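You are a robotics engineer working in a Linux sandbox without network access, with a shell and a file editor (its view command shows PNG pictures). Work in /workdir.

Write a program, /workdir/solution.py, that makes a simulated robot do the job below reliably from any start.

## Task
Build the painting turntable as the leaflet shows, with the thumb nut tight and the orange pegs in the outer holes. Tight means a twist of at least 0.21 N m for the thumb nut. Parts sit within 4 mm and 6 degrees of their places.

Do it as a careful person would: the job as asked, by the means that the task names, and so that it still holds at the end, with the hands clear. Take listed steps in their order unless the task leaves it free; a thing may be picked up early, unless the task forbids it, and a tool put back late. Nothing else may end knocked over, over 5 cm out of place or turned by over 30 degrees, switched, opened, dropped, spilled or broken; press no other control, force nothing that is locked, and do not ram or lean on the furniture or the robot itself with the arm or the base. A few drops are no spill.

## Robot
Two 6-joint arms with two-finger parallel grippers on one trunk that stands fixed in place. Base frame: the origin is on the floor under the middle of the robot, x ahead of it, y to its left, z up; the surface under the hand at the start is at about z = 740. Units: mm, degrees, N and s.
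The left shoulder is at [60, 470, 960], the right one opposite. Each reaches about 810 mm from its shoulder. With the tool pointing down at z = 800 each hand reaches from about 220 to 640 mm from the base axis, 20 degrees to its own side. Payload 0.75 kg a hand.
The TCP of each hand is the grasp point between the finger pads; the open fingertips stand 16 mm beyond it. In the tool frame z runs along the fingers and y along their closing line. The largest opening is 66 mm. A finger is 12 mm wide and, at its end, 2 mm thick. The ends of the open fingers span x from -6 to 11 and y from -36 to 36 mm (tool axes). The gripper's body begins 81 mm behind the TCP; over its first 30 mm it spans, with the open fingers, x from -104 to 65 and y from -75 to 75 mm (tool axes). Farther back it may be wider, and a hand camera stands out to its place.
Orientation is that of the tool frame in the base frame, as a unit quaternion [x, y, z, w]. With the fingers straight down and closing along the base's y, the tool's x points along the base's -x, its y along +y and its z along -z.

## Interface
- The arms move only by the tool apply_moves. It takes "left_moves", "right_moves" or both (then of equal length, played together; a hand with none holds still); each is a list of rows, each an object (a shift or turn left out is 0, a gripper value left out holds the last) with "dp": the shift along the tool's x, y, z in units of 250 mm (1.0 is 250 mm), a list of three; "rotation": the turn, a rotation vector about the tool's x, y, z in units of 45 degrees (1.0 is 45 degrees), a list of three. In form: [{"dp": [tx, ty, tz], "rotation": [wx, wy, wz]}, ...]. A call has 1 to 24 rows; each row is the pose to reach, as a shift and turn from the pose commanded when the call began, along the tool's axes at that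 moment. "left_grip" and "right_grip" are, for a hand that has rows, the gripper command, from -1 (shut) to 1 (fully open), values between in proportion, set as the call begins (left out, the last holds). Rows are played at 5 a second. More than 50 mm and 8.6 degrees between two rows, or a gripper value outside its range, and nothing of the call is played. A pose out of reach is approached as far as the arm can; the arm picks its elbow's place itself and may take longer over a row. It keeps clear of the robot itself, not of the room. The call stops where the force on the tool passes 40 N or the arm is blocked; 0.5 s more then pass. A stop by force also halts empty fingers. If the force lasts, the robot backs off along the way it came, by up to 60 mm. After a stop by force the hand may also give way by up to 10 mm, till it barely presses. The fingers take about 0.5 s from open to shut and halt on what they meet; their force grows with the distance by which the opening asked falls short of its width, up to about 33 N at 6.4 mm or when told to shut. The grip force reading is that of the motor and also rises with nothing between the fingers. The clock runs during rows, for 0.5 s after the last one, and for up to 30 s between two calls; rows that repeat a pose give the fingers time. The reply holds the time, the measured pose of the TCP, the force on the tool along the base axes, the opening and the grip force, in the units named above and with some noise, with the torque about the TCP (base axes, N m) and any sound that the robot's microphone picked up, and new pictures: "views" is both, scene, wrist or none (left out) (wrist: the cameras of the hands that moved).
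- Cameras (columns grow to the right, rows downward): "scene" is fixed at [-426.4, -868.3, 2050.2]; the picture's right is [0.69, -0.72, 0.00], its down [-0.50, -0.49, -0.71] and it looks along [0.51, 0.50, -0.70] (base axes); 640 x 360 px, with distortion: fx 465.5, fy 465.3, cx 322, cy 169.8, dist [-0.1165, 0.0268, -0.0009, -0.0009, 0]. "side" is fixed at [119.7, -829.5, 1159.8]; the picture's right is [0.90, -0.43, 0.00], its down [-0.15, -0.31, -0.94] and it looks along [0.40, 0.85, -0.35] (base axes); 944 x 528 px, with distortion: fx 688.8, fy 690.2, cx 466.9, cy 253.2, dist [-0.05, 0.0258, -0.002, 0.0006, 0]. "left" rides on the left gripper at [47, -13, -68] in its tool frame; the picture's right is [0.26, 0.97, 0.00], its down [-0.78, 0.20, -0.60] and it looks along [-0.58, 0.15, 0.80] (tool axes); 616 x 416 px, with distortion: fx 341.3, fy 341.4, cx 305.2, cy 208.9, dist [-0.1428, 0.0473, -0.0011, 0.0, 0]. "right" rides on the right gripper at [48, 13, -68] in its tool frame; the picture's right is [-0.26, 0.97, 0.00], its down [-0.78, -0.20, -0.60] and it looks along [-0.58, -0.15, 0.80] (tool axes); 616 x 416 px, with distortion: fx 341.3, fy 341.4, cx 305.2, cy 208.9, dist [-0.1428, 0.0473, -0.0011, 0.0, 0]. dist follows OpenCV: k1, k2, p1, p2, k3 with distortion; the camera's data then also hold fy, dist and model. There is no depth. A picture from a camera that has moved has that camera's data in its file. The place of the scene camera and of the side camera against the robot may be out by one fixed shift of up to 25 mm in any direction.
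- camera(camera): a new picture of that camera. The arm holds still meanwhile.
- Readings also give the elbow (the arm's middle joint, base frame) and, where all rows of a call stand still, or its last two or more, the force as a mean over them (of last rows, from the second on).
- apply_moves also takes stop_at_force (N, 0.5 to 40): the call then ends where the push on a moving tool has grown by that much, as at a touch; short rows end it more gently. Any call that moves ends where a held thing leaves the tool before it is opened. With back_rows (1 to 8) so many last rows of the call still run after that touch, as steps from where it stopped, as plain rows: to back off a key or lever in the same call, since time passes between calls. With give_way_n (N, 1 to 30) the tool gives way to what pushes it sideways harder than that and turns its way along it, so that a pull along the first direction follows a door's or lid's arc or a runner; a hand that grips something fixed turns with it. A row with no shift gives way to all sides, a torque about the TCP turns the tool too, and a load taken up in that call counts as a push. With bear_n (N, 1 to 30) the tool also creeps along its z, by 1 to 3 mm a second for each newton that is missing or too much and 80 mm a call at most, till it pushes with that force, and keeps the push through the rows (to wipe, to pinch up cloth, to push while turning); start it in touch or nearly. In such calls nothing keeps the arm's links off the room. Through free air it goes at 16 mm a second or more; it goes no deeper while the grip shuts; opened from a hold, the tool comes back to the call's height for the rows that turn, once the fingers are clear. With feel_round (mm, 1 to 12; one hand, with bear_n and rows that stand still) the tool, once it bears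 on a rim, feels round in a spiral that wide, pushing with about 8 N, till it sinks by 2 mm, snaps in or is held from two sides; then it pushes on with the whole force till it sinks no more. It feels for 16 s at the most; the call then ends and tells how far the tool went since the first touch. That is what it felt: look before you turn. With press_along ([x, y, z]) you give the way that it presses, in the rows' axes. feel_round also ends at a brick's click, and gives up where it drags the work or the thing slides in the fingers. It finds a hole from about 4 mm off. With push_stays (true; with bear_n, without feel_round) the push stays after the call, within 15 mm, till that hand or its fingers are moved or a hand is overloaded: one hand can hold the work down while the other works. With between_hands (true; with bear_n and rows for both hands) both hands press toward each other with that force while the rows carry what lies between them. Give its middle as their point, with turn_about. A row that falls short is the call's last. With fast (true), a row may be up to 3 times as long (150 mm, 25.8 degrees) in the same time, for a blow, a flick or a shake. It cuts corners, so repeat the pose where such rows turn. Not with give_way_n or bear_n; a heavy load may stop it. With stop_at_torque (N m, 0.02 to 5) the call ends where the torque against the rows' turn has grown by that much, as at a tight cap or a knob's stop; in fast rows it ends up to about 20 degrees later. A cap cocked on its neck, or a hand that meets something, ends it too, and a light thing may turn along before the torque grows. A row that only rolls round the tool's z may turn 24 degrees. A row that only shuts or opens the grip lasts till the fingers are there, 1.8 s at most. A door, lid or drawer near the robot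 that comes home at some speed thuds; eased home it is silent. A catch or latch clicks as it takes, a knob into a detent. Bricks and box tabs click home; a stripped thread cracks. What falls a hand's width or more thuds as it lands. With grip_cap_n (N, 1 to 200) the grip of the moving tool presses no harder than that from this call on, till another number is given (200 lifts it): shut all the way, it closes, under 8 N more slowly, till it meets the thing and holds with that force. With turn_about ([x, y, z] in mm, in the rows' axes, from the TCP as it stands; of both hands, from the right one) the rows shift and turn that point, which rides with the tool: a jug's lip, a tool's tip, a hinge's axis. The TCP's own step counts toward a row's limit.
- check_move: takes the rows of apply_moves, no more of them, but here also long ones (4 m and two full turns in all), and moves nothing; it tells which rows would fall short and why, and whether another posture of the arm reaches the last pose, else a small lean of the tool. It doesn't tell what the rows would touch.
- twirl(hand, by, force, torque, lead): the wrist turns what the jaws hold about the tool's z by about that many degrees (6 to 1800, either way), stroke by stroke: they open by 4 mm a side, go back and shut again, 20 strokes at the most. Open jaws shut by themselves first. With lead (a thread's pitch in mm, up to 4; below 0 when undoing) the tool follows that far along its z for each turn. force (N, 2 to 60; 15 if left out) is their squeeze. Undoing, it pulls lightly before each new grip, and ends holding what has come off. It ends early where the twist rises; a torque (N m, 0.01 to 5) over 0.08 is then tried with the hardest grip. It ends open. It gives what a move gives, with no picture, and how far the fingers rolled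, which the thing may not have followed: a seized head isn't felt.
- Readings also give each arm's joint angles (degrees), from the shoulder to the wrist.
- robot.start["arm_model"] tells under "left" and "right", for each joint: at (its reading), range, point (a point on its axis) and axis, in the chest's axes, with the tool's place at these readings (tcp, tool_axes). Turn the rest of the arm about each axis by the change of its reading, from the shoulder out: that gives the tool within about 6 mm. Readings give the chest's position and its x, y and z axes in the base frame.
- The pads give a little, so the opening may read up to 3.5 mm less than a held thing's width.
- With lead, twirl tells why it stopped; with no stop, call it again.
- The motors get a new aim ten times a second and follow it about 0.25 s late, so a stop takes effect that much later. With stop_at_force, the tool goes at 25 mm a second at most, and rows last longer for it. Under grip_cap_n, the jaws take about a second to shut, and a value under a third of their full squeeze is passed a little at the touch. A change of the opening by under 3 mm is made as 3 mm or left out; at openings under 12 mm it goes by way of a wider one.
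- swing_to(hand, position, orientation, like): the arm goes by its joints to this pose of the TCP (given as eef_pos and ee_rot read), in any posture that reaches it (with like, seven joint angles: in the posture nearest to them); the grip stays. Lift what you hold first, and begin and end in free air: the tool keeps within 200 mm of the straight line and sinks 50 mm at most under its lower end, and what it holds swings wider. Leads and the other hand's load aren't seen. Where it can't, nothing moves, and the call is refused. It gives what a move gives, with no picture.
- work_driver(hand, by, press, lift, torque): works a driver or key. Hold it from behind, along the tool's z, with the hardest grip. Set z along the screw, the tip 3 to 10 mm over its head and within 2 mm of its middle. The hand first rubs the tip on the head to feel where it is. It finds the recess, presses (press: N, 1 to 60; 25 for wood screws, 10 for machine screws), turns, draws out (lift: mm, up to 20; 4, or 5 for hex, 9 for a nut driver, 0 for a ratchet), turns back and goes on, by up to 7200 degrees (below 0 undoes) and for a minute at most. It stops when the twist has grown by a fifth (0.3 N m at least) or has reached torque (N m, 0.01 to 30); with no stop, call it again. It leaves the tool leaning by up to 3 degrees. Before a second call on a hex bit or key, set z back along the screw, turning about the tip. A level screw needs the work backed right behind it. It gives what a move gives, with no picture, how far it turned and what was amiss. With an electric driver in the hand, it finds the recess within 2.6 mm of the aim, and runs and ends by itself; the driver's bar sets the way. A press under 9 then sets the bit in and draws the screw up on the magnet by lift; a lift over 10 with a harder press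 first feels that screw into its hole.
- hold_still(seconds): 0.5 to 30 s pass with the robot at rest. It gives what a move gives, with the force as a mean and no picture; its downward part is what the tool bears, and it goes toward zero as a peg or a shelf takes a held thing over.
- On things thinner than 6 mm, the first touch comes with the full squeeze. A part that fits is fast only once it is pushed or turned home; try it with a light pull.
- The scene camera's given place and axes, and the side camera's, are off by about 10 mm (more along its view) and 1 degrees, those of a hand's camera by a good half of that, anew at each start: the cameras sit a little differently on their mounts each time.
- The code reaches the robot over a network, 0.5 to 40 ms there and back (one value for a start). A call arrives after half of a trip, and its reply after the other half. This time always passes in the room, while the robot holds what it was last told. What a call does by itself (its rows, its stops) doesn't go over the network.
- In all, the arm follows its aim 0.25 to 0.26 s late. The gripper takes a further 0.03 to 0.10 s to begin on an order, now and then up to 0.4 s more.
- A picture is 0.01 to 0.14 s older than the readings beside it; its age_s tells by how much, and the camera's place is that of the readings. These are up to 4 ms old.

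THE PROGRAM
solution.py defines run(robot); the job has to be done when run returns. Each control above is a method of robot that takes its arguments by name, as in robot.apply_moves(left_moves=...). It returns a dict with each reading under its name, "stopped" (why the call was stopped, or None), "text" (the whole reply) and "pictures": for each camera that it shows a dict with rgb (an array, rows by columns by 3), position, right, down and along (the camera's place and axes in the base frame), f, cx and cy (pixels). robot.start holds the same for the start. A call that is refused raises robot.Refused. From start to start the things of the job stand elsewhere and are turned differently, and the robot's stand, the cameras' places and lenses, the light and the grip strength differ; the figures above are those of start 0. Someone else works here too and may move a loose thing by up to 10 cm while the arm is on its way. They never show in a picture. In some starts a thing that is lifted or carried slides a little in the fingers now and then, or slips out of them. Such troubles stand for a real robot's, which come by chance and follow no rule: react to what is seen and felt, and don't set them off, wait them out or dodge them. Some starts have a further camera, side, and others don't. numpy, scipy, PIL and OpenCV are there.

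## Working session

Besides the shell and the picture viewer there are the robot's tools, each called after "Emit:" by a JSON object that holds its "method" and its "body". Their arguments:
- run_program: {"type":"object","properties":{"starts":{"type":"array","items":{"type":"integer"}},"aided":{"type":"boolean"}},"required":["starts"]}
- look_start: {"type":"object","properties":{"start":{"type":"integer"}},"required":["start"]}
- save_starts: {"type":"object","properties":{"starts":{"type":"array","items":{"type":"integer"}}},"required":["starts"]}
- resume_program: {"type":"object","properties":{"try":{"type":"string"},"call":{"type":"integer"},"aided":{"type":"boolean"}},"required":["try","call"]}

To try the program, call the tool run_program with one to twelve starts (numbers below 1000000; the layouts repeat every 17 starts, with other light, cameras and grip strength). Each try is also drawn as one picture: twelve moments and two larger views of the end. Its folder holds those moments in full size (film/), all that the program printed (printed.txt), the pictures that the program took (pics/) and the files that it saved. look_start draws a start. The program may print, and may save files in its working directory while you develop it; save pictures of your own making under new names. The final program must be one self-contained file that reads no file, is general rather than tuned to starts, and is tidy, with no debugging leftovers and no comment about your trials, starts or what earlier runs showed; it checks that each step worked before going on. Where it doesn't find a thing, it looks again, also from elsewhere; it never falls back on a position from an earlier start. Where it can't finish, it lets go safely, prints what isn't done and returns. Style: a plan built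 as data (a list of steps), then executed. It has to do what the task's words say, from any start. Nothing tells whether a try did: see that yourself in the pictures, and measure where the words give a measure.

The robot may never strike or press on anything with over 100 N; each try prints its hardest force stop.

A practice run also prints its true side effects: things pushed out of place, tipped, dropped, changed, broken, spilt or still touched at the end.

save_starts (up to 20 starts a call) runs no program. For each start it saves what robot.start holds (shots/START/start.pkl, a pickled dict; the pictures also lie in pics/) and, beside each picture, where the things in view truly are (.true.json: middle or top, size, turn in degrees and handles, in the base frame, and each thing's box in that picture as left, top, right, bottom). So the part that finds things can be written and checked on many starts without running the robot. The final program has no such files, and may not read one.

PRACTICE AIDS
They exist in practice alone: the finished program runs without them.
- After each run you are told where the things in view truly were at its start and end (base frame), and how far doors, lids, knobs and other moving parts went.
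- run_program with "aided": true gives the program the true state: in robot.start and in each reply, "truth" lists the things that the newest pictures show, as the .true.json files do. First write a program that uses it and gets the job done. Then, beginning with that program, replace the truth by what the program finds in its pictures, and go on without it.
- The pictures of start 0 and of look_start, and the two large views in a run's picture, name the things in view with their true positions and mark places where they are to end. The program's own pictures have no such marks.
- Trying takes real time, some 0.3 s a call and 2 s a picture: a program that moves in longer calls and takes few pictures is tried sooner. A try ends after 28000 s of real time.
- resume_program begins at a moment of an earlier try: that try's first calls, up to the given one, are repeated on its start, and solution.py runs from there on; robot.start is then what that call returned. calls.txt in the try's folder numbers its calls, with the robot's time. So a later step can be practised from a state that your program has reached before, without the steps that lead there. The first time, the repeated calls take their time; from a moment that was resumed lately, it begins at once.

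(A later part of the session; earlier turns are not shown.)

```bash
cd /workdir && cat src/g_handling.py
```

```text
# ---------------------------------------------------------------- handling things

PINCH = np.array([3.2, 0.0, 13.0])
TILTS = (0, 12, -12, 24, -24, 36, -36, 46, -46, 56, -56)
LYING_TILTS = tuple(sign * tilt for tilt in (70, 84, 98, 112, 126) for sign in (1, -1))
HOVER = 50.0
SURVEY = {'right': [(320, -40), (330, -260), (330, -470), (560, -480), (720, -440), (720, -240), (540, -260)],
          'left': [(680, 250), (700, 400), (560, 320), (430, 390), (430, 200)]}


def hold_at(spot, tilt):
    """The tool's pose in a part's axes, with its lowest corner at the spot's height."""
    rise = 2.8 * np.cos(np.radians(tilt)) + 5.0 * abs(np.sin(np.radians(tilt)))
    return spot @ shift(z=rise) @ turn('y', tilt) @ DOWN @ shift(*-PINCH)


def view_pose(arm, point, azimuth, slant, distance, roll, pitch=0.0):
    """The tool's pose from which the camera sees a point, pitch degrees away from the fingers."""
    camera = (shift(*point) @ turn('z', -arm.sign * azimuth) @ turn('y', -slant) @ DOWN
              @ turn('z', 90 - arm.sign * roll) @ shift(z=-distance) @ turn('x', -pitch))
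    return camera @ inv(arm.mount)


@dataclass
class Load:
    thing: Thing
    pose: np.ndarray   # in the tool's axes
    width: float       # the opening that was read when it was taken


@dataclass
class Grasp:
    cost: float
    tool: np.ndarray
    opening: float


class Hands:
    """Moves the arms clear of things, and takes and sets down parts."""

    def __init__(self, robot):
        self.robot = robot
        self.arms = {side: Arm(robot, side) for side in ('right', 'left')}
        self.bench = Bench()

    def other(self, arm):
        return self.arms['left' if arm.side == 'right' else 'right']

    # -- getting about

    def bodies(self, arm, pose):
        """The hand and its load at a pose."""
        loads = [Thing(arm.load.thing.shape, pose @ arm.load.pose)] if arm.load else []
        return [Thing(arm.hand, pose)] + loads

    def hiding(self, arm, *without):
        """All that can hide the given things from a camera while this arm is at work."""
        held = [arm.load.thing] if arm.load else []
        bodies = self.bodies(arm, arm.pose)[:1 if set(held) & set(without) else 2]
        return np.vstack([self.bench.solids(*held, *without)] + [body.shape.solids_at(body.pose) for body in bodies])

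    def room(self, arm, pose, further=()):
        """How near the hand and its load come to anything at this pose."""
        other = self.other(arm)
        without = [hand.load.thing for hand in (arm, other) if hand.load]
        further = [*self.bodies(other, other.pose), *further]
        return min(min(self.bench.clearance(body.shape, body.pose, without, further),
                       put(body.pose, body.shape.skin)[:, 2].min() - TABLE) for body in self.bodies(arm, pose))

    def raised(self, arm, pose, height):
        """Joint angles above a pose, drawn toward the shoulder as far as the reach needs."""
        lowest = at(pose)[2] - 16
        if arm.load:
            lowest = min(lowest, put(pose @ arm.load.pose, arm.load.thing.shape.skin)[:, 2].min())
        pose = lifted(pose, max(0.0, height - lowest))
        inward = unit((arm.shoulder - at(pose)) * (1, 1, 0))
        for distance in range(0, 200, 8):
            joints = arm.joints_for(shift(*inward * distance) @ pose, slack=4.0)
            if joints is not None:
                return joints
        return arm.joints_for(self.rest_pose(arm))

    def travel(self, arm, pose):
        """Goes to a pose by the lowest way that keeps well clear of everything."""
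        goal = arm.joints_for(pose, slack=1.5)
        if goal is None:
            raise Trouble('a place is out of reach')
        enough = min(25.0, 0.85 * self.room(arm, arm.pose), 0.85 * self.room(arm, pose))
        best = -np.inf, None
        for height in (0, 800, 870, 900, 950):
            ends = [self.raised(arm, end, height) for end in (arm.pose, pose)]
            legs = [(arm.joints, ends[0], 20.0), (*ends, 42.0), (ends[1], goal, 20.0)]
            legs = [leg for leg in legs if np.abs(leg[1] - leg[0]).max() > 0.05] or legs[-1:]
            spare = min(self.room(arm, arm.pose_at(joints))
                        - (25.0 if norm(at(arm.pose_at(joints)) - at(pose)) > 60
                           and norm(at(arm.pose_at(joints)) - at(arm.pose)) > 60 and pace > 20 else enough)
                        for start, end, pace in legs for joints in arm.rows_to(start, end, 25.0))
            if spare > best[0]:
                best = spare, legs
            if spare >= 0:
                break
        note('  travel', arm.side, height, round(best[0], 1), round(enough, 1))  # dbg
        if best[0] < -20:
            raise Trouble('there is no free way for the %s hand' % arm.side)
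        arm.follow([leg[1] for leg in best[1]], [leg[2] for leg in best[1]])
        arm.free_height = at(pose)[2]

    def rest_pose(self, arm):
        point = np.array([250, arm.sign * 440, 1020])
        return shift(*point) @ turn('z', bearing_of(point - arm.shoulder)) @ DOWN

    def park(self, arm):
        if not arm.station and norm(at(arm.pose) - at(self.rest_pose(arm))) > 30:
            self.travel(arm, self.rest_pose(arm))

    def use(self, side):
        arm = self.arms[side]
        self.park(self.other(arm))
        return arm

    def stay(self, arm):
        """The hand remains where it is, as a thing that the other must keep clear of."""
        arm.station = Thing(arm.hand, arm.pose)
        self.bench.things.append(arm.station)

    def dismiss(self, arm):
        if arm.station:
            self.bench.things.remove(arm.station)
        arm.station = None

    def suits(self, arm, pose):
        return arm.joints_for(pose, slack=-2.0) is not None and self.room(arm, pose) > 20

    def views_of(self, arm, point, distance):
        """Reachable poses from which to look at a point, each from another side."""
        radial = -arm.sign * bearing_of(point - arm.shoulder)
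        for swing, least, roll in ((0, 0, 150), (50, 25, 60), (-50, 25, 150), (0, 35, 0), (110, 20, -90)):
            for slant in range(least, 61, 5):
                pose = view_pose(arm, point, radial + swing, slant, distance, roll)
                if self.suits(arm, pose):
                    yield pose
                    break

    def lookout(self, arm, tool, clear):
        """A pose a little back from a grasp, with a good view of it."""
        pose = lifted(tool, clear + 5) @ shift(z=-25)
        return pose if arm.joints_for(pose) is not None and self.room(arm, pose) > 10 else lifted(tool, HOVER)

    def look_from(self, arm, pose):
        self.travel(arm, pose)
        return arm.look()

    # -- choosing grasps

    def rate(self, arm, tool, width, without, rise=HOVER):
        """The cost of opening or shutting the fingers at this pose, and the best opening."""
        joints = [arm.joints_for(lifted(tool, height), slack=-2.0) for height in (0, rise)]
        if joints[0] is None or joints[1] is None or abs(tool[2, 1]) > 0.3:
            return None
        if np.abs(joints[1] - joints[0]).max() > 40:
            return None
        strain = ((max(0, 56 - joints[1][2]) / 9) ** 2 + max(0, 40 - min(joints[0][4], joints[1][4])) / 6
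                  + abs(joints[0][5]) / 400)
        best = None
        for spare in (22, 12):
            opening = min(round(width + spare), round(WIDEST))
            hand = hand_shape(opening)
            gap = min(self.bench.clearance(hand, lifted(tool, height), without) for height in (4, 20, rise))
            gap = min(gap, put(tool, hand.skin[hand.skin[:, 2] < -10])[:, 2].min() - TABLE + 1)
            cost = strain + 25 / max(gap, 0.1) + 10 / spare
            if gap > 2.0 and (best is None or cost < best.cost):
                best = Grasp(cost, tool, opening)
            if gap > 8:
                break
        return best

    def cheapest(self, arm, tools, width, without, rise=HOVER):
        rated = [self.rate(arm, tool, width, without, rise) for tool in tools]
        return min(filter(None, rated), key=lambda grasp: grasp.cost, default=None)

    def choose_grasp(self, arm, thing, places, tilts=TILTS, rise=HOVER):
        """The best way to take a thing so that it can be let go at one of the places."""
        kind, best = thing.kind, None
        for tilt in tilts:
            if best and abs(tilt) / 8 + 3 > best.cost:
                break
            for spot in kind.spots:
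                hold = hold_at(spot, tilt)
                if (places[0] @ hold)[2, 2] > 0:
                    continue
                take = self.cheapest(arm, [thing.pose @ same @ hold for same in kind.alike],
                                     kind.width, (thing,))
                leave = take and self.cheapest(arm, [place @ hold for place in places], kind.width, (thing,), rise)
                if leave:
                    take.cost += leave.cost + abs(tilt) / 8
                    if best is None or take.cost < best.cost:
                        best = take
        return best

    # -- finding things

    def missing(self, side):
        return [kind for kind in KINDS.values() if kind.side == side
                and sum(thing.shape is kind.shape for thing in self.bench.things) < kind.count]

    def survey(self, arm):
        """Looks the arm's side of the table over until all its parts are known."""
        pictures = []
        for sweep in range(3):
            for x, y in SURVEY[arm.side]:
                views = list(self.views_of(arm, np.array([x, y, TABLE + 10]), 340))
                if views:
                    pictures.append(self.look_from(arm, views[sweep % len(views)]))
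            for _ in range(2):
                doubtful = [spot for kind in self.missing(arm.side) for spot in find(kind, pictures, self.bench)[:2]]
                if not self.missing(arm.side):
                    return
                for spot in doubtful:
                    for pose in list(self.views_of(arm, spot, 200))[sweep:sweep + 2]:
                        pictures.append(self.look_from(arm, pose))
            pictures = pictures[-10:]
        note('missing', [kind.shape.name for kind in self.missing(arm.side)])  # dbg

    def see_again(self, thing, pictures, half):
        """Measures a resting thing anew; False if it is not there."""
        others = self.bench.solids(thing)
        fit = examine(thing.shape, [thing.pose], pictures, others, half)
        note('  see', thing.shape.name, fit, 'moved', (at(fit.pose) - at(thing.pose)).round(1))  # dbg
        snap('see ' + thing.shape.name, pictures[-1], [(thing.shape, fit.pose)], others)  # dbg
        if fit.sure(0.15):
            thing.pose = fit.pose
        return fit.sure(0.15)

    def lose(self, thing):
        """Forgets where a part was and gives up the present try."""
        self.bench.things.remove(thing)
        raise Trouble('the %s was not where it had been' % thing.shape.name)

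    # -- taking and letting go

    def take(self, arm, thing, places, tilts=TILTS, rise=HOVER):
        """Takes a part in a way that lets it be brought to one of the places."""
        for _ in range(3):
            grasp = self.choose_grasp(arm, thing, places, tilts, rise)
            if grasp is None:
                raise Trouble('there is no way to take the %s' % thing.shape.name)
            hold, before = inv(thing.pose) @ grasp.tool, thing.pose
            note('  grasp', thing.shape.name, thing.pose, 'tool', grasp.tool, 'cost', grasp.cost, 'opening', grasp.opening)  # dbg
            clear = thing.shape.points_at(thing.pose)[:, 2].max() - put(grasp.tool, PINCH)[2] + 8
            arm.grip(grasp.opening + 20)
            pictures = [self.look_from(arm, self.lookout(arm, grasp.tool, clear))]
            if not self.see_again(thing, pictures, 10):
                self.lose(thing)
            if norm(at(thing.pose) - at(before)) < 8:
                break
        arm.settle(lifted(thing.pose @ hold, clear), 1.0)
        if not self.see_again(thing, pictures + [arm.look()], 4):
            self.lose(thing)
        arm.grip(grasp.opening)
        arm.peck(thing.pose @ hold, clear - 8)
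        error = step_of(inv(arm.pose) @ thing.pose @ hold)
        arm.grip(0)
        note('  shut', arm.width, arm.reply[arm.side + '_gripper_force'], 'error', error)  # dbg
        if not -4.5 < arm.width - thing.kind.width < 2.5 or arm.width < 0.8:
            self.let_go(arm, grasp.opening)
            self.lose(thing)
        arm.load = Load(thing, motion(error * (1, 0, 1, 0, 1, 0)) @ inv(hold), arm.width)
        self.rise(arm, 40)
        self.see_load(arm, [arm.look()])

    def rise(self, arm, height):
        """Goes straight up, as far as the arm reaches."""
        start = arm.pose
        arm.goal = arm.joints.copy()
        for number, step in enumerate(np.linspace(8, height, max(0, int(np.ceil((height - 8) / 18))) + 1)):
            if arm.joints_for(lifted(start, step), slack=1.5) is not None:
                arm.steer(lifted(start, step), 0.3 if number else 0.0)

    def see_load(self, arm, pictures):
        """Measures how the part sits between the fingers, where it may slide and swing."""
        load, shape, tool = arm.load, arm.load.thing.shape, pictures[0].tool
        pivot, pose = tool @ shift(*PINCH), tool @ load.pose
        views, doubt = [(picture, shape) for picture in pictures], [1.5, 0.3, 1.0, 0.5, 2, 0.5]
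        others = self.hiding(arm, load.thing) if pictures[1:] else NO_SOLIDS
        fit = refine(views, pose, doubt, others, pivot, 1.2)
        swung = [pivot @ turn('y', angle) @ inv(pivot) @ pose for angle in spread(18, 6)]
        found, _ = seek(shape, swung, pictures, grid(x=(6, 1), z=(8, 1), ry=(3, 1.5)), 1.0, others, pivot)
        slid = refine(views, found, doubt, others, pivot, 1.0)
        note('  load', shape.name, fit, 'change', step_of(inv(pivot) @ fit.pose @ inv(pose) @ pivot), 'or', slid.match, step_of(inv(pivot) @ slid.pose @ inv(pose) @ pivot).round(1), 'width', arm.width)  # dbg
        if slid.match > fit.match + 0.12 + 0.01 * lean_of(inv(pose) @ slid.pose):
            fit = slid
        snap('load ' + shape.name, pictures[-1], [(shape, fit.pose)], others)  # dbg
        if fit.sure(0.05):
            load.pose = inv(tool) @ fit.pose

    def let_go(self, arm, opening):
        """Opens the fingers and draws them straight up."""
        if arm.load:
            arm.load.thing.pose = arm.pose @ arm.load.pose
        arm.load = None
        arm.grip(opening)
        self.rise(arm, 40)

    def best_place(self, arm, places, rise=HOVER):
        """Of these poses for the load, the one that the hand has most room for."""
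        thing = arm.load.thing
        grasp = self.cheapest(arm, [place @ inv(arm.load.pose) for place in places], thing.kind.width, (thing,), rise)
        if grasp is None:
            raise Trouble('the %s cannot be brought to its place' % thing.shape.name)
        return grasp.tool @ arm.load.pose, grasp.opening

    def set_down(self, arm, places):
        place, opening = self.best_place(arm, places)
        tool, thing = place @ inv(arm.load.pose), arm.load.thing
        self.travel(arm, lifted(tool, 25))
        arm.settle(lifted(tool, 7), 1.2)
        arm.peck(lifted(tool, -2), 5)
        self.let_go(arm, opening)
        thing.pose = place
        self.see_again(thing, [arm.look()], 6)
```

```bash
cd /workdir && cat src/h_building.py src/j_plan.py dev/runner.py dev/hooks.py
```

```text
# ---------------------------------------------------------------- getting ready

# Views of the base: azimuth, slant, distance and the camera's roll.
FAR_VIEWS = [(30, 40, 340, 0), (20, 58, 380, 30), (0, 45, 300, 0), (80, 30, 300, 150), (140, 15, 230, -90),
             (100, 45, 300, -90), (60, 45, 380, -90), (60, 15, 230, -90), (-20, 45, 380, 120)]
NEAR_VIEWS = [(60, 20, 260, 0), (60, 5, 230, 150), (120, 30, 230, -90), (0, 30, 230, 60), (60, 10, 230, -90)]
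WORK_X = 325.0
LIFT = 9.0


class Preparer(Hands):
    """Calibrates the hands, finds the parts and brings the base into reach."""

    def __init__(self, robot):
        super().__init__(robot)
        self.calibration = Calibration(list(self.arms.values()))
        self.calibration.new_place(self.bench.base.pose)

    # -- calibrating

    def look_at_base(self, arm, views, swings):
        pictures, swings = [], list(swings)
        for view in views:
            pose = view_pose(arm, at(self.bench.base.pose), *view)
            if arm.joints_for(pose) is not None and self.room(arm, pose) > 20:
                pictures.append(self.look_from(arm, pose))
                if arm.side not in self.calibration.sightings:
                    arm.grip(30)
                    self.calibration.see_fingers([pictures[-1], arm.look()])
                    arm.grip(WIDEST)
                fit = self.calibration.see_base(pictures[-1], swings[0])
                note('  base', arm.side, view, fit)  # dbg
                if fit.good(0.6, 0.25) and swings[1:]:
                    swings.pop(0)
                self.bench.move_base(self.calibration.base())
        for picture in pictures:
            if not self.calibration.agrees(picture):
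                self.calibration.see_base(picture, 1.0)
        self.bench.move_base(self.calibration.base())
        note('calibrated', arm.side, self.bench.base.pose, arm.offsets, np.sqrt((self.calibration.misses(self.calibration.values) ** 2).mean(1)))  # dbg
        if sum(map(self.calibration.agrees, pictures)) < 3:
            raise Trouble('the %s camera does not find the base' % arm.side)
        return pictures

    def calibrate(self):
        pictures = []
        for side in self.arms:
            own = self.look_at_base(self.use(side), FAR_VIEWS, (14, 8, 6, 6, 4, 3))
            self.calibration.see_fingers(own)
            self.calibration.see_white(own)
            pictures += own
        for picture in pictures:
            picture.place()
        self.bench.move_base(self.calibration.base())
        self.bench.things.append(Thing(LEAFLET, find_leaflet(pictures, self.bench).pose))

    def find_parts(self):
        for side in ('left', 'right'):
            self.survey(self.use(side))
        panels = sorted(self.bench.loose(PANEL), key=lambda panel: at(panel.pose)[1])
        middle = np.mean([at(panel.pose) for panel in panels], 0)
        self.bench.things.append(Thing(RACK, shift(*middle[:2], TABLE) @ turn('z', yaw_of(panels[0].pose))))
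        for thing in self.bench.things: note('thing', thing.shape.name, thing.pose)  # dbg

    # -- measuring the work

    def see_work(self, picture, half, seen=0.25):
        """Measures where the base stands, within half mm of its last place."""
        base, standing = self.bench.base, self.bench.standing()
        frame, others = joined(standing), self.bench.solids(*standing)
        poses = [shift(x, y) @ frame.pose @ turn('z', yaw) for yaw in spread(10 + half / 8, 10)
                 for x, y in itertools.product(spread(half - 10, 34), repeat=2)]
        pose, _ = seek(frame.shape, poses, [picture], grid(x=(18, 3), y=(18, 3), rz=(5, 1.3)), 3.0, others)
        fit = refine([(picture, frame.shape)], pose, [4, 4, 1, 0.01, 0.01, 2], others, reach=4.0)
        note('  work', fit, 'was', base.pose)  # dbg
        snap('work', picture, [(frame.shape, fit.pose)], others)  # dbg
        if fit.good(0.6, seen):
            self.bench.move_base(level(fit.pose, at(base.pose)[2]))
        return fit.good(0.6, seen)

    def see_cross(self, picture, swing, others, offset=np.eye(4)):
        """Measures how the hub is turned, with all that it carries."""
        cross, axis = joined(self.bench.turning()), offset @ self.bench.base.pose
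        cross.pose = offset @ cross.pose
        turned = [axis @ turn('z', angle) @ inv(axis) @ cross.pose for angle in spread(swing, 4)]
        pose, _ = seek(cross.shape, turned, [picture], grid(rz=(2, 0.7), x=(2, 1), y=(2, 1)), 1.0, others, axis)
        fit = refine([(picture, cross.shape)], pose, [1, 1, 1, 0.3, 0.3, 3], others, axis, 1.5)
        note('  cross', fit, 'spin', wrap(yaw_of(fit.pose) - yaw_of(cross.pose)))  # dbg
        snap('cross', picture, [(cross.shape, fit.pose)], others)  # dbg
        if fit.good(0.5, 0.05):
            self.bench.spin(wrap(yaw_of(fit.pose) - yaw_of(cross.pose)))
        return fit.good(0.5, 0.05)

    def look_at_work(self, arm):
        """Measures where the base stands and how the hub is turned."""
        turning = self.bench.turning()
        arm.grip(WIDEST)
        for distance, half in ((230, 10), (350, 110)):
            for view in self.views_of(arm, put(self.bench.base.pose, UP * 30), distance):
                picture = self.look_from(arm, view)
                if self.see_work(picture, half):
                    if not turning or self.see_cross(picture, 44, self.bench.solids(*turning)):
                        return
        raise Trouble('the base and what it carries are not seen')

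    # -- moving the base

    def way_gap(self, thing, way):
        """How near a thing lies to the way that the base is slid along."""
        points = thing.shape.points_at(thing.pose) * (1, 1, 0)
        return min(BASE.gap_to(put(inv(pose), points) * (1, 1, 0) - UP) for pose in way)

    def plan_way(self):
        """Poses of the base from where it is to where both arms reach all of it."""
        start = self.bench.base.pose
        fixed = [thing for thing in self.bench.things if thing.shape in (RACK, PANEL, POST)]
        for y in range(45, -21, -5):
            goal, bend = start.copy(), start.copy()
            goal[:2, 3] = WORK_X + abs(yaw_of(start)), y
            bend[:2, 3] = np.minimum(at(start)[:2], (WORK_X + 90, y))
            way = [between(a, b, share) for a, b in ((start, bend), (bend, goal))
                   for share in np.linspace(0, 1, int(norm(at(b) - at(a)) / 7) + 2)[1:]]
            if all(self.way_gap(thing, way[::-2]) > min(12, self.way_gap(thing, [start]) - 1) for thing in fixed):
                break
        return way

    def free_places(self, arm, thing):
        """Poses for a thing, resting as it does, on a free spot near the arm."""
        drop = TABLE - put(thing.pose, thing.shape.skin)[:, 2].min()
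        resting = turn('z', -yaw_of(thing.pose)) @ shift(*-thing.middle[:2], drop) @ thing.pose
        spots = [shift(x, arm.sign * y) for x in range(270, 500, 25) for y in range(175, 480, 25)]
        around = block_shape('', (-45, 45), (-45, 45), (0, 30), 15.0)

        def worth(spot):
            gap = self.bench.clearance(around, lifted(spot, TABLE), (thing,))
            return gap - norm(at(spot)[:2] - (380, arm.sign * 250)) / 30
        spot = max(spots, key=worth)
        return [spot @ yaw @ resting for yaw in ROUND]

    def move_aside(self, arm, thing, places):
        self.take(arm, thing, places, TILTS if abs(thing.pose[2, 2]) > 0.5 else LYING_TILTS)
        self.set_down(arm, places)

    def clear_way(self):
        way = self.plan_way()
        note('way', way[-1])  # dbg
        for thing in list(self.bench.things):
            if thing.shape in (BEARING, HUB, NUT, PEG, CROSS_ARM):
                if self.way_gap(thing, way) < min(18, self.way_gap(thing, [self.bench.base.pose]) - 2):
                    arm = self.use('right')
                    self.move_aside(arm, thing, self.free_places(arm, thing))

    def take_pin(self, arm, way):
        """Grips the base by its pin, in a way that suits all of its way."""
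        base, best = self.bench.base, (np.inf, None)
        for tilt, yaw in itertools.product(range(12, 58, 4), range(-15, 90, 8)):
            hold, cost = turn('z', yaw) @ hold_at(shift(z=5), -tilt), tilt / 8
            for pose in [base.pose] + way[::-6]:
                grasp = cost < best[0] and self.rate(arm, pose @ hold, PIN_WIDTH, (base,))
                cost = max(cost, tilt / 8 + grasp.cost) if grasp else np.inf
            best = min(best, (cost, hold), key=lambda entry: entry[0])
        if best[1] is None:
            raise Trouble('the pin of the base is out of reach')
        tool = base.pose @ best[1]
        note('hold', tool)  # dbg
        arm.grip(PIN_WIDTH + 24)
        self.travel(arm, lifted(tool, HOVER))
        arm.settle(lifted(tool, PIN_HEIGHT), 1.0)
        arm.peck(tool, PIN_HEIGHT - 8)
        arm.grip(0)
        note('  shut', arm.width)  # dbg

    def drag(self, arm, way):
        """Bears most of the base's weight by its pin and slides it along the way."""
        base = self.bench.base
        hold, pull = inv(base.pose) @ arm.pose, unit(at(way[-1]) - at(base.pose)) * 1.5
        for share in (0.5, 1.0):
            arm.steer(base.pose @ hold, force=share * (pull + UP * LIFT))
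        for pose in way + way[-1:] * 3:
            for _ in range(12):
                if abs(arm.width - PIN_WIDTH) > 2.5:
                    raise Trouble('the pin of the base is not between the fingers')
                arm.steer(pose @ hold, force=pull + UP * LIFT)
                self.bench.move_base(level(arm.pose @ inv(hold), at(pose)[2]))
                lag = at(pose) - at(base.pose)
                pull += 0.06 * lag
                note('    drag', base.pose, lag, pull, (arm.command - arm.joints).round(1), arm.force, arm.width, arm.pose @ inv(hold))  # dbg
                if norm(lag) < 12:
                    break
            else:
                raise Trouble('the base does not slide')
        arm.relax()
        note('dragged', base.pose)  # dbg

    def draw_base(self):
        arm, base = self.use('right'), self.bench.base
        for _ in range(4):
            self.look_at_work(arm)
            way = self.plan_way()
            if norm(at(way[-1]) - at(base.pose)) < 10:
                return
            self.take_pin(arm, way)
            self.drag(arm, way)
            self.let_go(arm, PIN_WIDTH + 24)
        raise Trouble('the base does not get to its place')

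    def measure_base(self):
        self.calibration.new_place(self.bench.base.pose)
        for side, swings in (('right', (4, 2)), ('left', (4, 2))):
            arm = self.use(side)
            arm.grip(WIDEST)
            self.look_at_base(arm, NEAR_VIEWS, swings)


# ---------------------------------------------------------------- the plan

SOCKET_DEPTH = 16.0
POST_TILTS = (0, -12, 12, -24, -36, -46)
ON_BASE, ON_HUB = (BASE, 0), (HUB, 0)
STUD = HUB_HEIGHT - HUB_BODY
PLAN = [
    ('calibrate the hands', Builder.calibrate),
    ('find the parts', Builder.find_parts),
    ('clear the way of the base', Builder.clear_way),
    ('draw the base nearer', Builder.draw_base),
    ('measure the base', Builder.measure_base),
    ('fit the bearing', Builder.fit, Seat(BEARING, ON_BASE, shift(), PIN_HEIGHT)),
    ('fit the hub', Builder.fit, Seat(HUB, ON_BASE, shift(z=BEARING_HEIGHT), PIN_HEIGHT - BEARING_HEIGHT)),
    ('fit the lower cross arm', Builder.fit, Seat(CROSS_ARM, ON_HUB, shift(z=HUB_BODY), STUD)),
    ('fit the upper cross arm', Builder.fit,
     Seat(CROSS_ARM, ON_HUB, shift(z=HUB_BODY) @ turn('z', 90) @ FLIPPED, STUD - ARM_HEIGHT / 2)),
    ('hold the cross', Builder.hold_cross),
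    ('start the thumb nut', Builder.start_nut, Seat(NUT, ON_HUB, shift(z=HUB_BODY + ARM_HEIGHT), STUD - ARM_HEIGHT, (0,))),
    ('tighten the thumb nut', Builder.tighten_nut),
    ('let go of the cross', Builder.free_cross),
    ('measure the cross', Builder.measure_cross),
    *[('fit peg %d' % number, Builder.fit,
       Seat(PEG, (CROSS_ARM, bar), (FLIPPED if bar else shift()) @ shift(end * OUTER_HOLE, 0, ARM_HEIGHT - PEG_PIN),
            PEG_PIN, push=2.0))
      for number, (bar, end) in enumerate(itertools.product((0, 1), (1, -1)), 1)],
    ('square the cross with the base', Builder.square_cross),
    *[('fit post %d' % number, Builder.fit, Seat(POST, ON_BASE, shift(x * SOCKETS, y * SOCKETS, -SOCKET_DEPTH), SOCKET_DEPTH, POST_TILTS))
      for number, (x, y) in enumerate([(1, -1), (-1, -1), (1, 1), (-1, 1)], 1)],
    *[('fit panel %d' % number, Builder.fit,
       Seat(PANEL, ON_BASE, turn('z', yaw) @ shift(0, -SOCKETS), POST_HEIGHT - SOCKET_DEPTH, TILTS[:7]))
      for number, yaw in enumerate([0, 90, 270, 180], 1)],
    ('look the turntable over', Builder.inspect),
]


def run(robot):
    builder = Builder(robot)
    done = len(list(itertools.takewhile(builder.carry_out, PLAN)))
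    builder.stand_clear()
    if done < len(PLAN):
        print('Not done: ' + '; '.join(step[0] for step in PLAN[done:]))
    else:
        print('The turntable is built.')
import os
os.environ.setdefault('OMP_NUM_THREADS','1'); os.environ.setdefault('OPENBLAS_NUM_THREADS','1')
import sys,pickle,time,json,traceback,io
import sol
from sol import *
cv2.setNumThreads(1)
class Proxy:
    def __init__(s,robot): s.r=robot; s.start=robot.start; s.Refused=robot.Refused
    def __getattr__(s,name):
        f=getattr(s.r,name)
        def g(**k):
            sol.CALLS[0]+=1; r=f(**k)
            t=r.get('text','')
            for l in t.splitlines():
                if any(w in l.lower() for w in ('sound','heard','stopped','reach','slid','left the')): note('!!',l[:200])
            return r
        return g
SHARED={'shape:'+s.name:s for s in list(KINDS)+[BASE,LEAFLET,RACK,STAND,hand_shape(22)]}
class P(pickle.Pickler):
    def persistent_id(s,o):
        if isinstance(o,Proxy): return 'robot'
        if isinstance(o,Shape) and o.name!='hand': return 'shape:'+o.name
def load(f,robot):
    class U(pickle.Unpickler):
        def persistent_load(s,i): return robot if i=='robot' else SHARED[i]
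    return U(open(f,'rb')).load()
def save(b,f):
    for a in b.arms.values(): a.reply={k:v for k,v in a.reply.items() if k!='pictures'}
    P(open(f,'wb')).dump(b)
def run(robot):
    cfg=json.load(open('/workdir/dev/cfg.json')); robot=Proxy(robot); sol.LOG[0]=open('log.txt','w'); t0=time.time()
    first=0
    if cfg.get('state'):
        b=load(cfg['state'],robot); first,sol.CALLS[0]=map(int,os.path.basename(cfg['state'])[:-4].split('_')[1:])
        first=cfg.get('first',first)
        for a in b.arms.values(): a.__dict__.setdefault('station',None); a.__dict__.setdefault('free_height',740)
        for t in cfg.get('do',[]): exec(t,dict(vars(sol),b=b))
    else: b=Builder(robot)
    if cfg.get('script'):
        exec(open(cfg['script']).read(),dict(vars(sol),b=b,robot=robot,save=save)); return
    sol.TRIES=cfg.get('tries',sol.TRIES)
    for i in range(first,min(len(PLAN),cfg.get('last',99))):
        note('=== step',i,PLAN[i][0],'wall %.0f cpu %.0f'%(time.time()-t0,time.process_time()))
        try:
            if not b.carry_out(PLAN[i]): print('failed in step',i); b.stand_clear(); return
        except Exception: note(traceback.format_exc()); print('crashed in step',i,traceback.format_exc()[-400:]); return
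        save(b,'state_%d_%d.pkl'%(i+1,sol.CALLS[0]))
    if not cfg.get('last'): b.stand_clear()
    print('done wall %.0f cpu %.0f calls %d'%(time.time()-t0,time.process_time(),sol.CALLS[0]))
import os as _os, time as _time
np.set_printoptions(suppress=True,precision=2,linewidth=200)
LOG=[None]; CALLS=[0]; SHOTS=[0]
def _fmt(x):
    if isinstance(x,Fit): return '[%s m%.2f s%.2f t%.2f]'%(_fmt(x.pose),x.match,x.seen,x.tint)
    if isinstance(x,np.ndarray) and x.shape==(4,4): return '(%.1f %.1f %.1f y%.1f l%.1f)'%(*at(x),yaw_of(x),lean_of(x))
    if isinstance(x,(float,np.floating)): return '%.2f'%x
    return str(x)
def note(*a):
    if LOG[0]: LOG[0].write('%4d '%CALLS[0]+' '.join(map(_fmt,a))+'\n'); LOG[0].flush()
def trace(arm,pose,learn,force):
    e=arm.miss(pose); r=pose[:3,:3]@step_of(inv(pose)@arm.pose)[3:]
    note('      .',arm.side[0],'z%.1f'%at(pose)[2],'e',e.round(1),'r',r.round(1),'dq',(arm.joints-arm.goal).round(2),'tr',(arm.command-arm.joints).round(1),'F',arm.force.round(0),'' if learn else 'hold',np.array(force).round(0) if np.any(force) else '')
def snap(name,p,items,others=None):
    if not LOG[0]: return
    im=cv2.resize((255*(p.rgb[...,::-1]/255.)**.7).astype('u1'),None,fx=2,fy=2,interpolation=cv2.INTER_CUBIC)
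    for (shape,pose),col in zip(items,[(0,0,255),(255,255,0),(255,0,255)]*5):
        si=Sight(p,shape,pose,NO_SOLIDS if others is None else others)
        for u in p.project(put(pose,si.edges[:,:3])):
            u=u*2+.5; cv2.circle(im,(int(u[0]*16),int(u[1]*16)),20,col,-1,cv2.LINE_AA,4)
    cv2.putText(im,'%d %s'%(CALLS[0],name),(5,25),0,.9,(0,255,255),2)
    _os.makedirs('snaps',exist_ok=True); cv2.imwrite('snaps/%04d_%s.jpg'%(CALLS[0],name.replace(' ','_')),im)
    import copy,pickle as _pk
    q=copy.copy(p); q.arm=copy.copy(p.arm); q.arm.robot=None; q.arm.reply=None; q.arm.load=None
    _pk.dump((q,[(sh.name,po) for sh,po in items],others),open('snaps/%04d_%s.pkl'%(CALLS[0],name.replace(' ','_')),'wb'))
```

```bash
cd /workdir && cat src/i_fitting.py
```

```text
# ---------------------------------------------------------------- building

TRIES = 5
HELD_YAW = 104.0
HOPS = [(*(0.8 * np.sqrt(n) * np.array([np.cos(2.4 * n), np.sin(2.4 * n)])), 0) for n in range(10)]
STANDING = [1.5, 1.5, 0.6, 0.2, 0.2, 0.4]
SWINGING = [2.0, 2.0, 0.6, 0.3, 0.3, 2.0]
SEATED = [1.5, 1.5, 2.0, 2.0, 2.0, 3.0]
SNUG, TIGHT = 0.07, 0.27    # N m beyond the twist of the freely running nut


@dataclass(eq=False)
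class Seat:
    """Where a part belongs."""
    part: Shape
    host: tuple        # the kind of part that takes it, and which one of those
    pose: np.ndarray   # in the host's axes
    mouth: float       # how far above its place it begins to enter
    tilts: tuple = TILTS
    push: float = 10.0  # how far beyond its place the hand aims, to push it home


class Builder(Preparer):
    """Fits the parts."""

    watch = None   # while one camera watches the other hand: the correction of its pose

    def host_of(self, seat):
        return self.bench.fitted(seat.host[0])[seat.host[1]]

    def posts_of(self, seat):
        point = put(self.bench.base.pose, at(seat.pose))
        return sorted(self.bench.fitted(POST), key=lambda post: norm(at(post.pose) - point))[:2]

    def place_of(self, seat):
        place = self.host_of(seat).pose @ seat.pose
        if seat.part is HUB:
            place = shift(*at(place)) @ turn('z', HELD_YAW)
        if seat.part is PANEL:
            a, b = [put(inv(place) @ post.pose, UP * POST_HEIGHT) * (1, 1, 0) for post in self.posts_of(seat)]
            place = place @ shift(*(a + b) / 2) @ turn('z', wrap(bearing_of(b - a), 180))
        return place

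    def fetch(self, arm, seat):
        """Takes a part for a seat, by way of a free spot if need be."""
        place = self.place_of(seat)
        things = [thing for thing in self.bench.loose(seat.part) if thing.pose[2, 2] * place[2, 2] > -0.5]
        if not things:
            raise Trouble('no %s is found' % seat.part.name)
        thing = min(things, key=lambda thing: norm(at(thing.pose) - arm.shoulder))
        task = [place @ same for same in thing.kind.alike], seat.tilts, seat.mouth + 22
        if self.choose_grasp(arm, thing, *task) is None:
            spots = [spot for spot in self.free_places(arm, thing)[::2]
                     if self.choose_grasp(arm, Thing(thing.shape, spot), *task)]
            self.move_aside(arm, thing, spots)
        self.take(arm, thing, *task)

    # -- measuring the load and its seat

    def offset_of(self, things, picture, others, place, offset=np.eye(4), half=4.0, doubt=STANDING):
        """How far things seem shifted in a picture, near a place."""
        host, pivot = joined(things), shift(*at(place))
        pose = offset @ host.pose
        if half:
            steps = grid(x=(half, 1), y=(half, 1), rz=(doubt[5] // 1.5 * 1.5, 1.5))
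            pose, _ = seek(host.shape, [pose], [picture], steps, 1.0, others, pivot)
        fit = refine([(picture, host.shape)], pose, doubt, others, pivot, 2.0)
        note('  host', picture.arm.side, things[0].shape.name, fit, 'change', step_of(inv(pivot) @ fit.pose @ inv(host.pose) @ pivot))  # dbg
        snap('host ' + things[0].shape.name, picture, [(host.shape, fit.pose)], others)  # dbg
        if half and fit.seen > 0.05 and fit.match < 0.4:
            raise Trouble('the %s is not where it was' % things[0].shape.name)
        return fit.pose @ inv(host.pose) if fit.good(0.45, 0.04, 0.2) else offset

    def landmarks(self, seat):
        return [self.host_of(seat)] if seat.part is PEG else self.bench.standing()

    def see_host(self, arm, seat, picture):
        """Measures what the load goes onto; returns how far the seat seems out of its place."""
        marks, turning = self.landmarks(seat), self.bench.turning()
        if seat.part is PEG:
            if picture.arm is not arm:
                self.see_cross(picture, 8, self.hiding(arm, *turning))
            return self.offset_of(marks, picture, self.hiding(arm, *marks), self.place_of(seat), doubt=SWINGING)
        offset = self.offset_of(marks, picture, self.hiding(arm, *marks), self.place_of(seat))
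        if seat.host[0] is HUB and self.bench.fitted(CROSS_ARM):
            others = self.hiding(arm, *turning)
            self.see_cross(picture, 8, others, offset)
            offset = self.offset_of(turning, picture, others, self.place_of(seat), offset, 0.0)
        return offset

    def start_watch(self, holder, seat, place):
        """A camera judges the depth of its own hand's load badly, so the other one watches."""
        arm, load, marks = self.other(holder), holder.load, joined(self.landmarks(seat))
        arm.grip(WIDEST)
        picture, lowered = arm.look(), place @ inv(load.pose)
        scenes = [(marks.shape, marks.pose, self.hiding(holder, *self.landmarks(seat)))]
        scenes += [(seat.part, tool @ load.pose, np.r_[self.bench.solids(load.thing), holder.hand.solids_at(tool)])
                   for tool in (holder.pose, lowered)]

        def worth(tool):
            picture.pose = tool @ arm.mount
            return min(Sight(picture, shape, pose, others).sharpness(pose, holder.pose) for shape, pose, others in scenes)
        point = at(place) + UP * (seat.mouth + 10)
        views = [view_pose(arm, point, azimuth, slant, distance, 0, 16) for azimuth in range(15, 166, 15)
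                 for slant in (68, 56, 44) for distance in (170, 220, 280)]
        views = [tool for tool in views if arm.joints_for(tool, slack=-2.0) is not None
                 and self.room(arm, tool, self.bodies(holder, lowered)) > 28]
        if not views:
            raise Trouble('there is no view of the %s' % seat.part.name)
        self.travel(arm, max(views, key=worth))
        note('  watch', arm.pose, worth(arm.pose), len(views))  # dbg
        self.watch = np.eye(4)

    def watched(self, arm):
        """The other camera's picture, set to agree with this arm's; none if it does not watch."""
        if self.watch is None:
            return []
        picture = self.other(arm).look()
        picture.pose = self.watch @ picture.pose
        return [picture]

    def line_up(self, arm, seat, same):
        """Measures the load and its seat; returns the pose that the load must get."""
        pictures = [arm.look()] + ([] if self.watch is None else [self.other(arm).look()])
        offsets = [self.see_host(arm, seat, picture) for picture in pictures[::-1]]
        if pictures[1:]:
            self.watch = offsets[1] @ inv(offsets[0])
            pictures[1].pose = self.watch @ pictures[1].pose
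        self.see_load(arm, pictures)
        return offsets[-1] @ self.place_of(seat) @ same

    def peg_is_in(self, arm, seat):
        """The cross dips under a peg that has missed its hole, so its height there tells too little."""
        picture, bar, place = self.watched(arm)[0], self.host_of(seat), self.place_of(seat)
        middle = shift(*at(self.bench.fitted(HUB)[0].pose)) @ turn('z', bearing_of(at(place) - at(bar.pose)))
        dips = [middle @ turn('y', angle) @ inv(middle) for angle in np.arange(0, 9, 1.5)]
        shape, others = joined([bar]).shape, self.hiding(arm, bar)
        pose, _ = seek(shape, [dip @ bar.pose for dip in dips], [picture],
                       grid(x=(3, 1), y=(3, 1), rz=(3, 1)), 1.0, others, middle)
        fit = refine([(picture, shape)], pose, SEATED, others, place, 1.5)
        place, others = fit.pose @ seat.pose, self.hiding(arm, arm.load.thing, bar)
        pose, score = seek(PEG, [lifted(place, height) for height in range(0, 13, 3)], [picture],
                           grid(x=(2, 1), y=(2, 1), z=(1.5, 0.75)), 1.0, others)
        note('  peg in?', fit, 'peg', put(inv(place), at(pose)), score)  # dbg
        snap('peg in', picture, [(shape, fit.pose), (PEG, pose)], others)  # dbg
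        return fit.good(0.5, 0.1) and at(pose)[2] - at(place)[2] < 5

    # -- putting the load in

    def height(self, arm, place):
        """How far the load is above its place."""
        feet = arm.load.thing.kind.feet
        return (put(arm.pose @ arm.load.pose, feet) - put(place, feet))[:, 2].max()

    def enter(self, arm, seat, place):
        """Leads the load into the mouth of its seat."""
        tool, feet = place @ inv(arm.load.pose), put(arm.load.pose, KINDS[seat.part].feet)
        arm.settle(lifted(tool, seat.mouth + 6), 0.5, feet)
        start = self.height(arm, place)
        note('  above', arm.miss(tool, feet).round(1).tolist())  # dbg
        arm.sink(tool, np.linspace(start, seat.mouth - 8, 5))
        if self.height(arm, place) > seat.mouth - 5 and arm.force[2] < 6:
            arm.sink(tool, np.linspace(seat.mouth - 8, seat.mouth - 12, 3))
        self.see_load(arm, [arm.look()] + self.watched(arm))
        note('  entered to', self.height(arm, place), 'of', seat.mouth, inv(place) @ arm.pose @ arm.load.pose, arm.force)  # dbg
        return self.height(arm, place) < seat.mouth - 4.5

    def lower(self, arm, seat, place):
        """Pushes the load down until it goes no further; tells whether it is then home."""
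        tool, aim = place @ inv(arm.load.pose), self.height(arm, place)
        arm.steer(lifted(tool, aim - 3))
        aim -= 3
        while aim > -seat.push and self.height(arm, place) < aim + 6:
            step = np.clip(aim / 2, 4, 18)
            arm.sink(tool, np.linspace(aim, aim - step, 4))
            aim -= step
        self.see_load(arm, [arm.look()] + self.watched(arm))
        left = self.height(arm, place)
        note('  lowered to', left, 'aim', aim, inv(place) @ arm.pose @ arm.load.pose, arm.force)  # dbg
        arm.sink(tool, np.linspace(aim, left - 1, 3))
        return left < 2.5 and (seat.part is not PEG or self.peg_is_in(arm, seat))

    def insert(self, arm, seat, same):
        self.travel(arm, lifted(self.place_of(seat) @ same @ inv(arm.load.pose), seat.mouth + 20))
        if seat.part in (PEG, POST, PANEL):
            self.start_watch(arm, seat, self.place_of(seat) @ same)
        for hop in HOPS:
            place = shift(*hop) @ self.line_up(arm, seat, same)
            if self.enter(arm, seat, place) and self.lower(arm, seat, place):
                return
            self.rise(arm, seat.mouth + 22 - self.height(arm, place))
        raise Trouble('the %s does not go in' % seat.part.name)

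    def seems_seated(self, thing, picture):
        if thing in self.bench.turning():
            self.see_cross(picture, 8, self.bench.solids(*self.bench.turning()))
        others = self.bench.solids(thing)
        pose, _ = seek(thing.shape, [thing.pose], [picture], grid(x=(3, 1), y=(3, 1)), 1.0, others)
        fit = refine([(picture, thing.shape)], pose, SEATED, others, reach=1.5)
        off = step_of(inv(thing.pose) @ fit.pose)
        note('fitted', thing.shape.name, fit, 'off', off.round(1))  # dbg
        snap('fitted ' + thing.shape.name, picture, [(thing.shape, fit.pose)], others)  # dbg
        return fit.sure(0.1) and np.abs(off[1:3]).max() < 3.5 and norm(off[3:5]) < 5

    def check_seated(self, arm, thing):
        """Looks at a part that has been let go, from further sides if it does not seem right."""
        if not self.seems_seated(thing, arm.look()):
            views = self.views_of(arm, thing.middle, 190)
            if not any(self.seems_seated(thing, self.look_from(arm, pose)) for pose in views):
                self.lose(thing)

    def fit(self, seat):
        kind = KINDS[seat.part]
        arm = self.use(kind.side)
        self.look_at_work(arm)
        if seat.part is PANEL:
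            self.look_at_posts(arm, self.posts_of(seat))
        self.fetch(arm, seat)
        thing = arm.load.thing
        place, opening = self.best_place(arm, [self.place_of(seat) @ same for same in kind.alike], seat.mouth + 22)
        self.insert(arm, seat, inv(self.place_of(seat)) @ place)
        self.watch = None
        self.let_go(arm, opening)
        self.bench.add_fitted(thing, self.place_of(seat))
        self.check_seated(arm, thing)

    # -- the panels

    def look_at_posts(self, arm, posts):
        """Measures how the posts lean in their sockets."""
        for post in posts:
            top = put(post.pose, UP * POST_HEIGHT)
            picture, others = self.look_from(arm, next(self.views_of(arm, top, 160))), self.bench.solids(post)
            base = self.bench.base
            picture.pose = inv(self.offset_of([base], picture, self.bench.solids(base), post.pose)) @ picture.pose
            pose, _ = seek(POST, [post.pose], [picture], grid(rx=(3, 0.5), ry=(3, 0.5)), 0.8, others, post.pose)
            fit = refine([(picture, POST)], pose, [0.4, 0.4, 0.5, 2, 2, 2], others, pose, 1.5)
            note('  post', fit, 'top', put(inv(self.bench.base.pose) @ fit.pose, UP * POST_HEIGHT).round(1))  # dbg
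            snap('post', picture, [(POST, fit.pose)], others)  # dbg
            if fit.good():
                post.pose = fit.pose

    # -- the cross and its nut

    def turn_cross(self, yaw, within):
        """Turns the cross until one of its arms points this way."""
        arm, upper, axis = self.use('right'), self.bench.fitted(CROSS_ARM)[-1], self.bench.base.pose
        for _ in range(4):
            self.look_at_work(arm)
            angle = wrap(yaw - yaw_of(upper.pose), 90)
            if abs(angle) < within:
                return
            swings = [axis @ turn('z', share * angle) @ inv(axis) for share in np.linspace(0, 1, 5)]
            grasp = self.choose_grasp(arm, upper, [swings[-1] @ upper.pose @ same for same in CROSS_ARMS.alike])
            tool = lifted(grasp.tool, 3)
            arm.grip(grasp.opening)
            self.travel(arm, lifted(tool, 45))
            arm.settle(lifted(tool, 25), 1.0)
            arm.peck(tool, 15)
            arm.grip(0)
            for swing in swings[1:]:
                arm.steer(swing @ tool, 0.3)
            self.bench.spin(angle)
            self.let_go(arm, grasp.opening)
        raise Trouble('the cross does not turn')

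    def square_cross(self):
        self.turn_cross(yaw_of(self.bench.base.pose), 2.0)

    def hold_cross(self):
        """The left hand takes the end of a cross arm, so that the hub cannot turn."""
        self.turn_cross(HELD_YAW, 4.0)
        arm, hub = self.use('left'), self.bench.fitted(HUB)[0]
        end = hub.pose @ turn('z', 90 * round((HELD_YAW - yaw_of(hub.pose)) / 90)) @ shift(z=HUB_BODY)
        tool = end @ hold_at(shift(74, 0, 0), 60)
        arm.grip(44)
        self.travel(arm, lifted(tool, 47))
        arm.settle(lifted(tool, 24), 1.0)
        arm.peck(tool, 16)
        arm.grip(0)
        note('  holds', arm.width, arm.joints)  # dbg
        if abs(arm.width - CROSS_ARMS.width) > 4:
            self.let_go(arm, 44)
            raise Trouble('the left hand has missed the cross')
        self.stay(arm)

    def free_cross(self):
        self.park(self.arms['right'])
        self.dismiss(self.arms['left'])
        self.let_go(self.arms['left'], 44)

    def measure_cross(self):
        """The arms have some play, so each is measured for itself once the nut has clamped them."""
        arm = self.use('right')
        self.look_at_work(arm)
        picture, axis = arm.look(), self.bench.base.pose
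        for bar in self.bench.fitted(CROSS_ARM):
            others = self.bench.solids(bar)
            change = self.offset_of([bar], picture, others, bar.pose, doubt=SWINGING)
            bar.pose = axis @ turn('z', yaw_of(change)) @ inv(axis) @ bar.pose

    def stroke_start(self, arm, tools):
        """Of these poses, the one from which the wrist has half a turn clear of the left hand."""
        return min(tools, key=lambda tool: abs(arm.joints_for(tool, slack=200)[5] + 125))

    def start_nut(self, seat):
        """Sets the nut on the stud and turns it until a light pull does not lift it."""
        arm = self.use('right')
        self.fetch(arm, seat)
        nut, place = arm.load.thing, self.place_of(seat)
        same = inv(place) @ self.stroke_start(arm, [place @ same @ inv(arm.load.pose) for same in NUTS.alike]) @ arm.load.pose
        for hop in HOPS:
            self.travel(arm, lifted(self.place_of(seat) @ same @ inv(arm.load.pose), seat.mouth + 20))
            tool, feet = shift(*hop) @ self.line_up(arm, seat, same) @ inv(arm.load.pose), at(arm.load.pose)
            arm.settle(lifted(tool, seat.mouth + 7), 0.5, feet)
            arm.sink(tool, np.linspace(arm.miss(tool, feet)[2], seat.mouth - 5, 5))
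            note('  nut rests', arm.miss(tool, feet))  # dbg
            arm.roll(180)
            before = arm.pose
            arm.steer(before, force=UP * 8)
            rise = arm.miss(before)[2]
            note('  nut pulled', rise, arm.force)  # dbg
            arm.steer(before)
            if rise < 5.5:
                self.let_go(arm, 44)
                self.bench.add_fitted(nut, self.place_of(seat))
                return
            self.rise(arm, 20)
        raise Trouble('the nut does not take the thread')

    def tighten_nut(self):
        arm, nut = self.use('right'), self.bench.fitted(NUT)[0]
        tool = self.stroke_start(arm, [nut.pose @ same @ hold_at(shift(-TIP[0], 0, 8), 0) for same in NUTS.alike])
        running = [0.07]
        for _ in range(20):
            arm.grip(44)
            self.travel(arm, lifted(tool, 22))
            arm.peck(tool, 8, learn=0.5)
            arm.grip(0)
            if abs(arm.width - NUTS.width) > 4:
                raise Trouble('the nut is not on the stud')
            friction, turned, twists = np.median(running), 10.0, [0.0]
            twists.append(arm.roll(turned) - friction)
            while turned < 179 and np.mean(twists[-2:]) < TIGHT:
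                angle = min(180 - turned, 34 if max(twists[-2:]) < SNUG else 5)
                twists.append(arm.roll(angle) - friction)
                note('      . roll', angle, twists[-1], arm.width, arm.joints[5], arm.force, arm.reply['left_eef_pos'], arm.reply['left_force'])  # dbg
                turned += angle
            note('  stroke', turned, friction, np.round(twists[1:], 2), arm.width, arm.miss(tool, UP * 16).round(1))  # dbg
            running += [twist + friction for twist in twists[1:] if twist < SNUG]
            arm.roll(arm.joints[5] - arm.command[5])
            arm.grip(44)
            self.rise(arm, 22)
            if np.mean(twists[-2:]) >= TIGHT:
                return
        raise Trouble('the nut does not get tight')

    # -- checking the whole, and troubles

    def inspect(self):
        """Looks the finished turntable over."""
        self.square_cross()
        arm = self.use('right')
        unseen = [thing for shape in (NUT, PEG, POST, PANEL) for thing in self.bench.fitted(shape)]
        for distance in (300, 240):
            for pose in self.views_of(arm, put(self.bench.base.pose, UP * 50), distance):
                picture = self.look_from(arm, pose)
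                unseen = [thing for thing in unseen if not self.seems_seated(thing, picture)]
                if not unseen:
                    return
        raise Trouble('not seen in place: ' + ', '.join(thing.shape.name for thing in unseen))

    def free_hand(self, arm):
        """Backs off and sets down what the hand still holds."""
        if arm.load:
            arm.grip(0)
            if arm.width < 0.5 * arm.load.width:
                self.bench.things.remove(arm.load.thing)
                arm.load = None
        if not arm.load:
            arm.grip(arm.width + 14)
        self.rise(arm, arm.free_height - at(arm.pose)[2])
        if arm.load:
            thing = arm.load.thing
            self.park(self.other(arm))
            self.see_load(arm, [arm.look()])
            self.set_down(arm, [thing.pose @ same for same in PANELS.alike] if thing.shape is PANEL
                          else self.free_places(arm, thing))

    def recover(self):
        self.watch = None
        for arm in self.arms.values():
            if not arm.station:
                self.free_hand(arm)
        for side in self.arms:
            if self.bench.loose(RACK) and self.missing(side):
                self.survey(self.use(side))

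    def carry_out(self, step):
        """Tries a step until it has worked; False if it never does."""
        name, action, *details = step
        for attempt in range(TRIES):
            try:
                if attempt:
                    self.recover()
                action(self, *details)
                return True
            except (Trouble, self.robot.Refused) as trouble:
                print('Trouble in the step "%s": %s' % (name, trouble))
                note('TROUBLE', name, trouble, __import__('traceback').format_exc(limit=-4))  # dbg
        return False

    def stand_clear(self):
        for arm in self.arms.values():
            self.dismiss(arm)
        for action, arm in itertools.product((self.free_hand, self.park), self.arms.values()):
            try:
                action(arm)
            except (Trouble, self.robot.Refused) as trouble:
                print('The %s hand is not clear: %s' % (arm.side, trouble))
```

```bash
cd /workdir && ls runs | tail -12; ls runs/048_start*/state_1[56]* runs/048_start10/state*; cat dev/lg.sh; cat runs/048_start10/printed.txt; W=200 dev/lg.sh 048_start10 1 2 | grep thing
```

```text
045_start9
046_start14
046_start15
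046_start3
046_start4
046_start7
046_start8
047_start15
048_start10
048_start5
048_start7
048_start8
runs/048_start10/state_1_41.pkl
runs/048_start10/state_2_68.pkl
runs/048_start10/state_3_68.pkl
runs/048_start10/state_4_125.pkl
runs/048_start10/state_5_146.pkl
runs/048_start10/state_6_184.pkl
runs/048_start5/state_15_677.pkl
runs/048_start5/state_16_718.pkl
runs/048_start7/state_15_639.pkl
runs/048_start7/state_16_681.pkl
runs/048_start8/state_15_653.pkl
runs/048_start8/state_16_698.pkl
#!/bin/bash
# usage: lg.sh rundir [from-step] [to-step]
grep -v '      \. \|travel\| lag \|^  File\|^    [a-z~^]\|^$\|  base \| drag ' /workdir/runs/$1/log.txt | sed -n "/step ${2:-[0-9]*} /,/step ${3:-99} /p" | cut -c1-${W:-190}
Trouble in the step "fit the hub": there is no way to take the hub
Trouble in the step "fit the hub": there is no way to take the hub
Trouble in the step "fit the hub": there is no way to take the hub
failed in step 6
  68 thing base (559.9 23.4 768.0 y0.2 l0.0)
  68 thing robot stand (0.0 0.0 740.0 y0.0 l0.0)
  68 thing leaflet (737.0 24.1 745.1 y0.3 l1.0)
  68 thing panel (595.0 269.2 748.0 y17.0 l0.0)
  68 thing panel (605.3 234.7 748.0 y16.9 l0.0)
  68 thing panel (584.2 303.7 748.0 y16.9 l0.0)
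  68 thing panel (615.7 200.3 748.0 y17.0 l0.0)
  68 thing post (368.5 318.2 740.0 y62.6 l0.0)
  68 thing post (422.0 294.0 740.0 y65.5 l0.0)
  68 thing post (559.6 418.9 740.0 y80.5 l0.0)
  68 thing post (619.2 432.7 740.0 y74.5 l0.0)
  68 thing peg strip (573.2 -399.5 740.0 y176.1 l0.0)
  68 thing cross arm (567.0 -327.5 752.0 y168.2 l180.0)
  68 thing cross arm (518.7 -223.3 740.0 y10.0 l0.0)
  68 thing hub (779.2 -294.3 740.0 y47.6 l0.0)
  68 thing bearing (347.0 -432.5 740.0 y0.0 l0.0)
  68 thing thumb nut (586.6 -136.1 740.0 y5.7 l0.0)
  68 thing peg (676.6 -250.9 740.0 y-0.1 l0.0)
  68 thing peg (595.9 -400.9 747.0 y-0.0 l0.0)
  68 thing peg (550.8 -398.0 747.0 y0.0 l0.0)
  68 thing peg (357.3 -301.1 740.0 y0.0 l0.0)
  68 thing rack (600.1 252.0 740.0 y17.0 l0.0)
```

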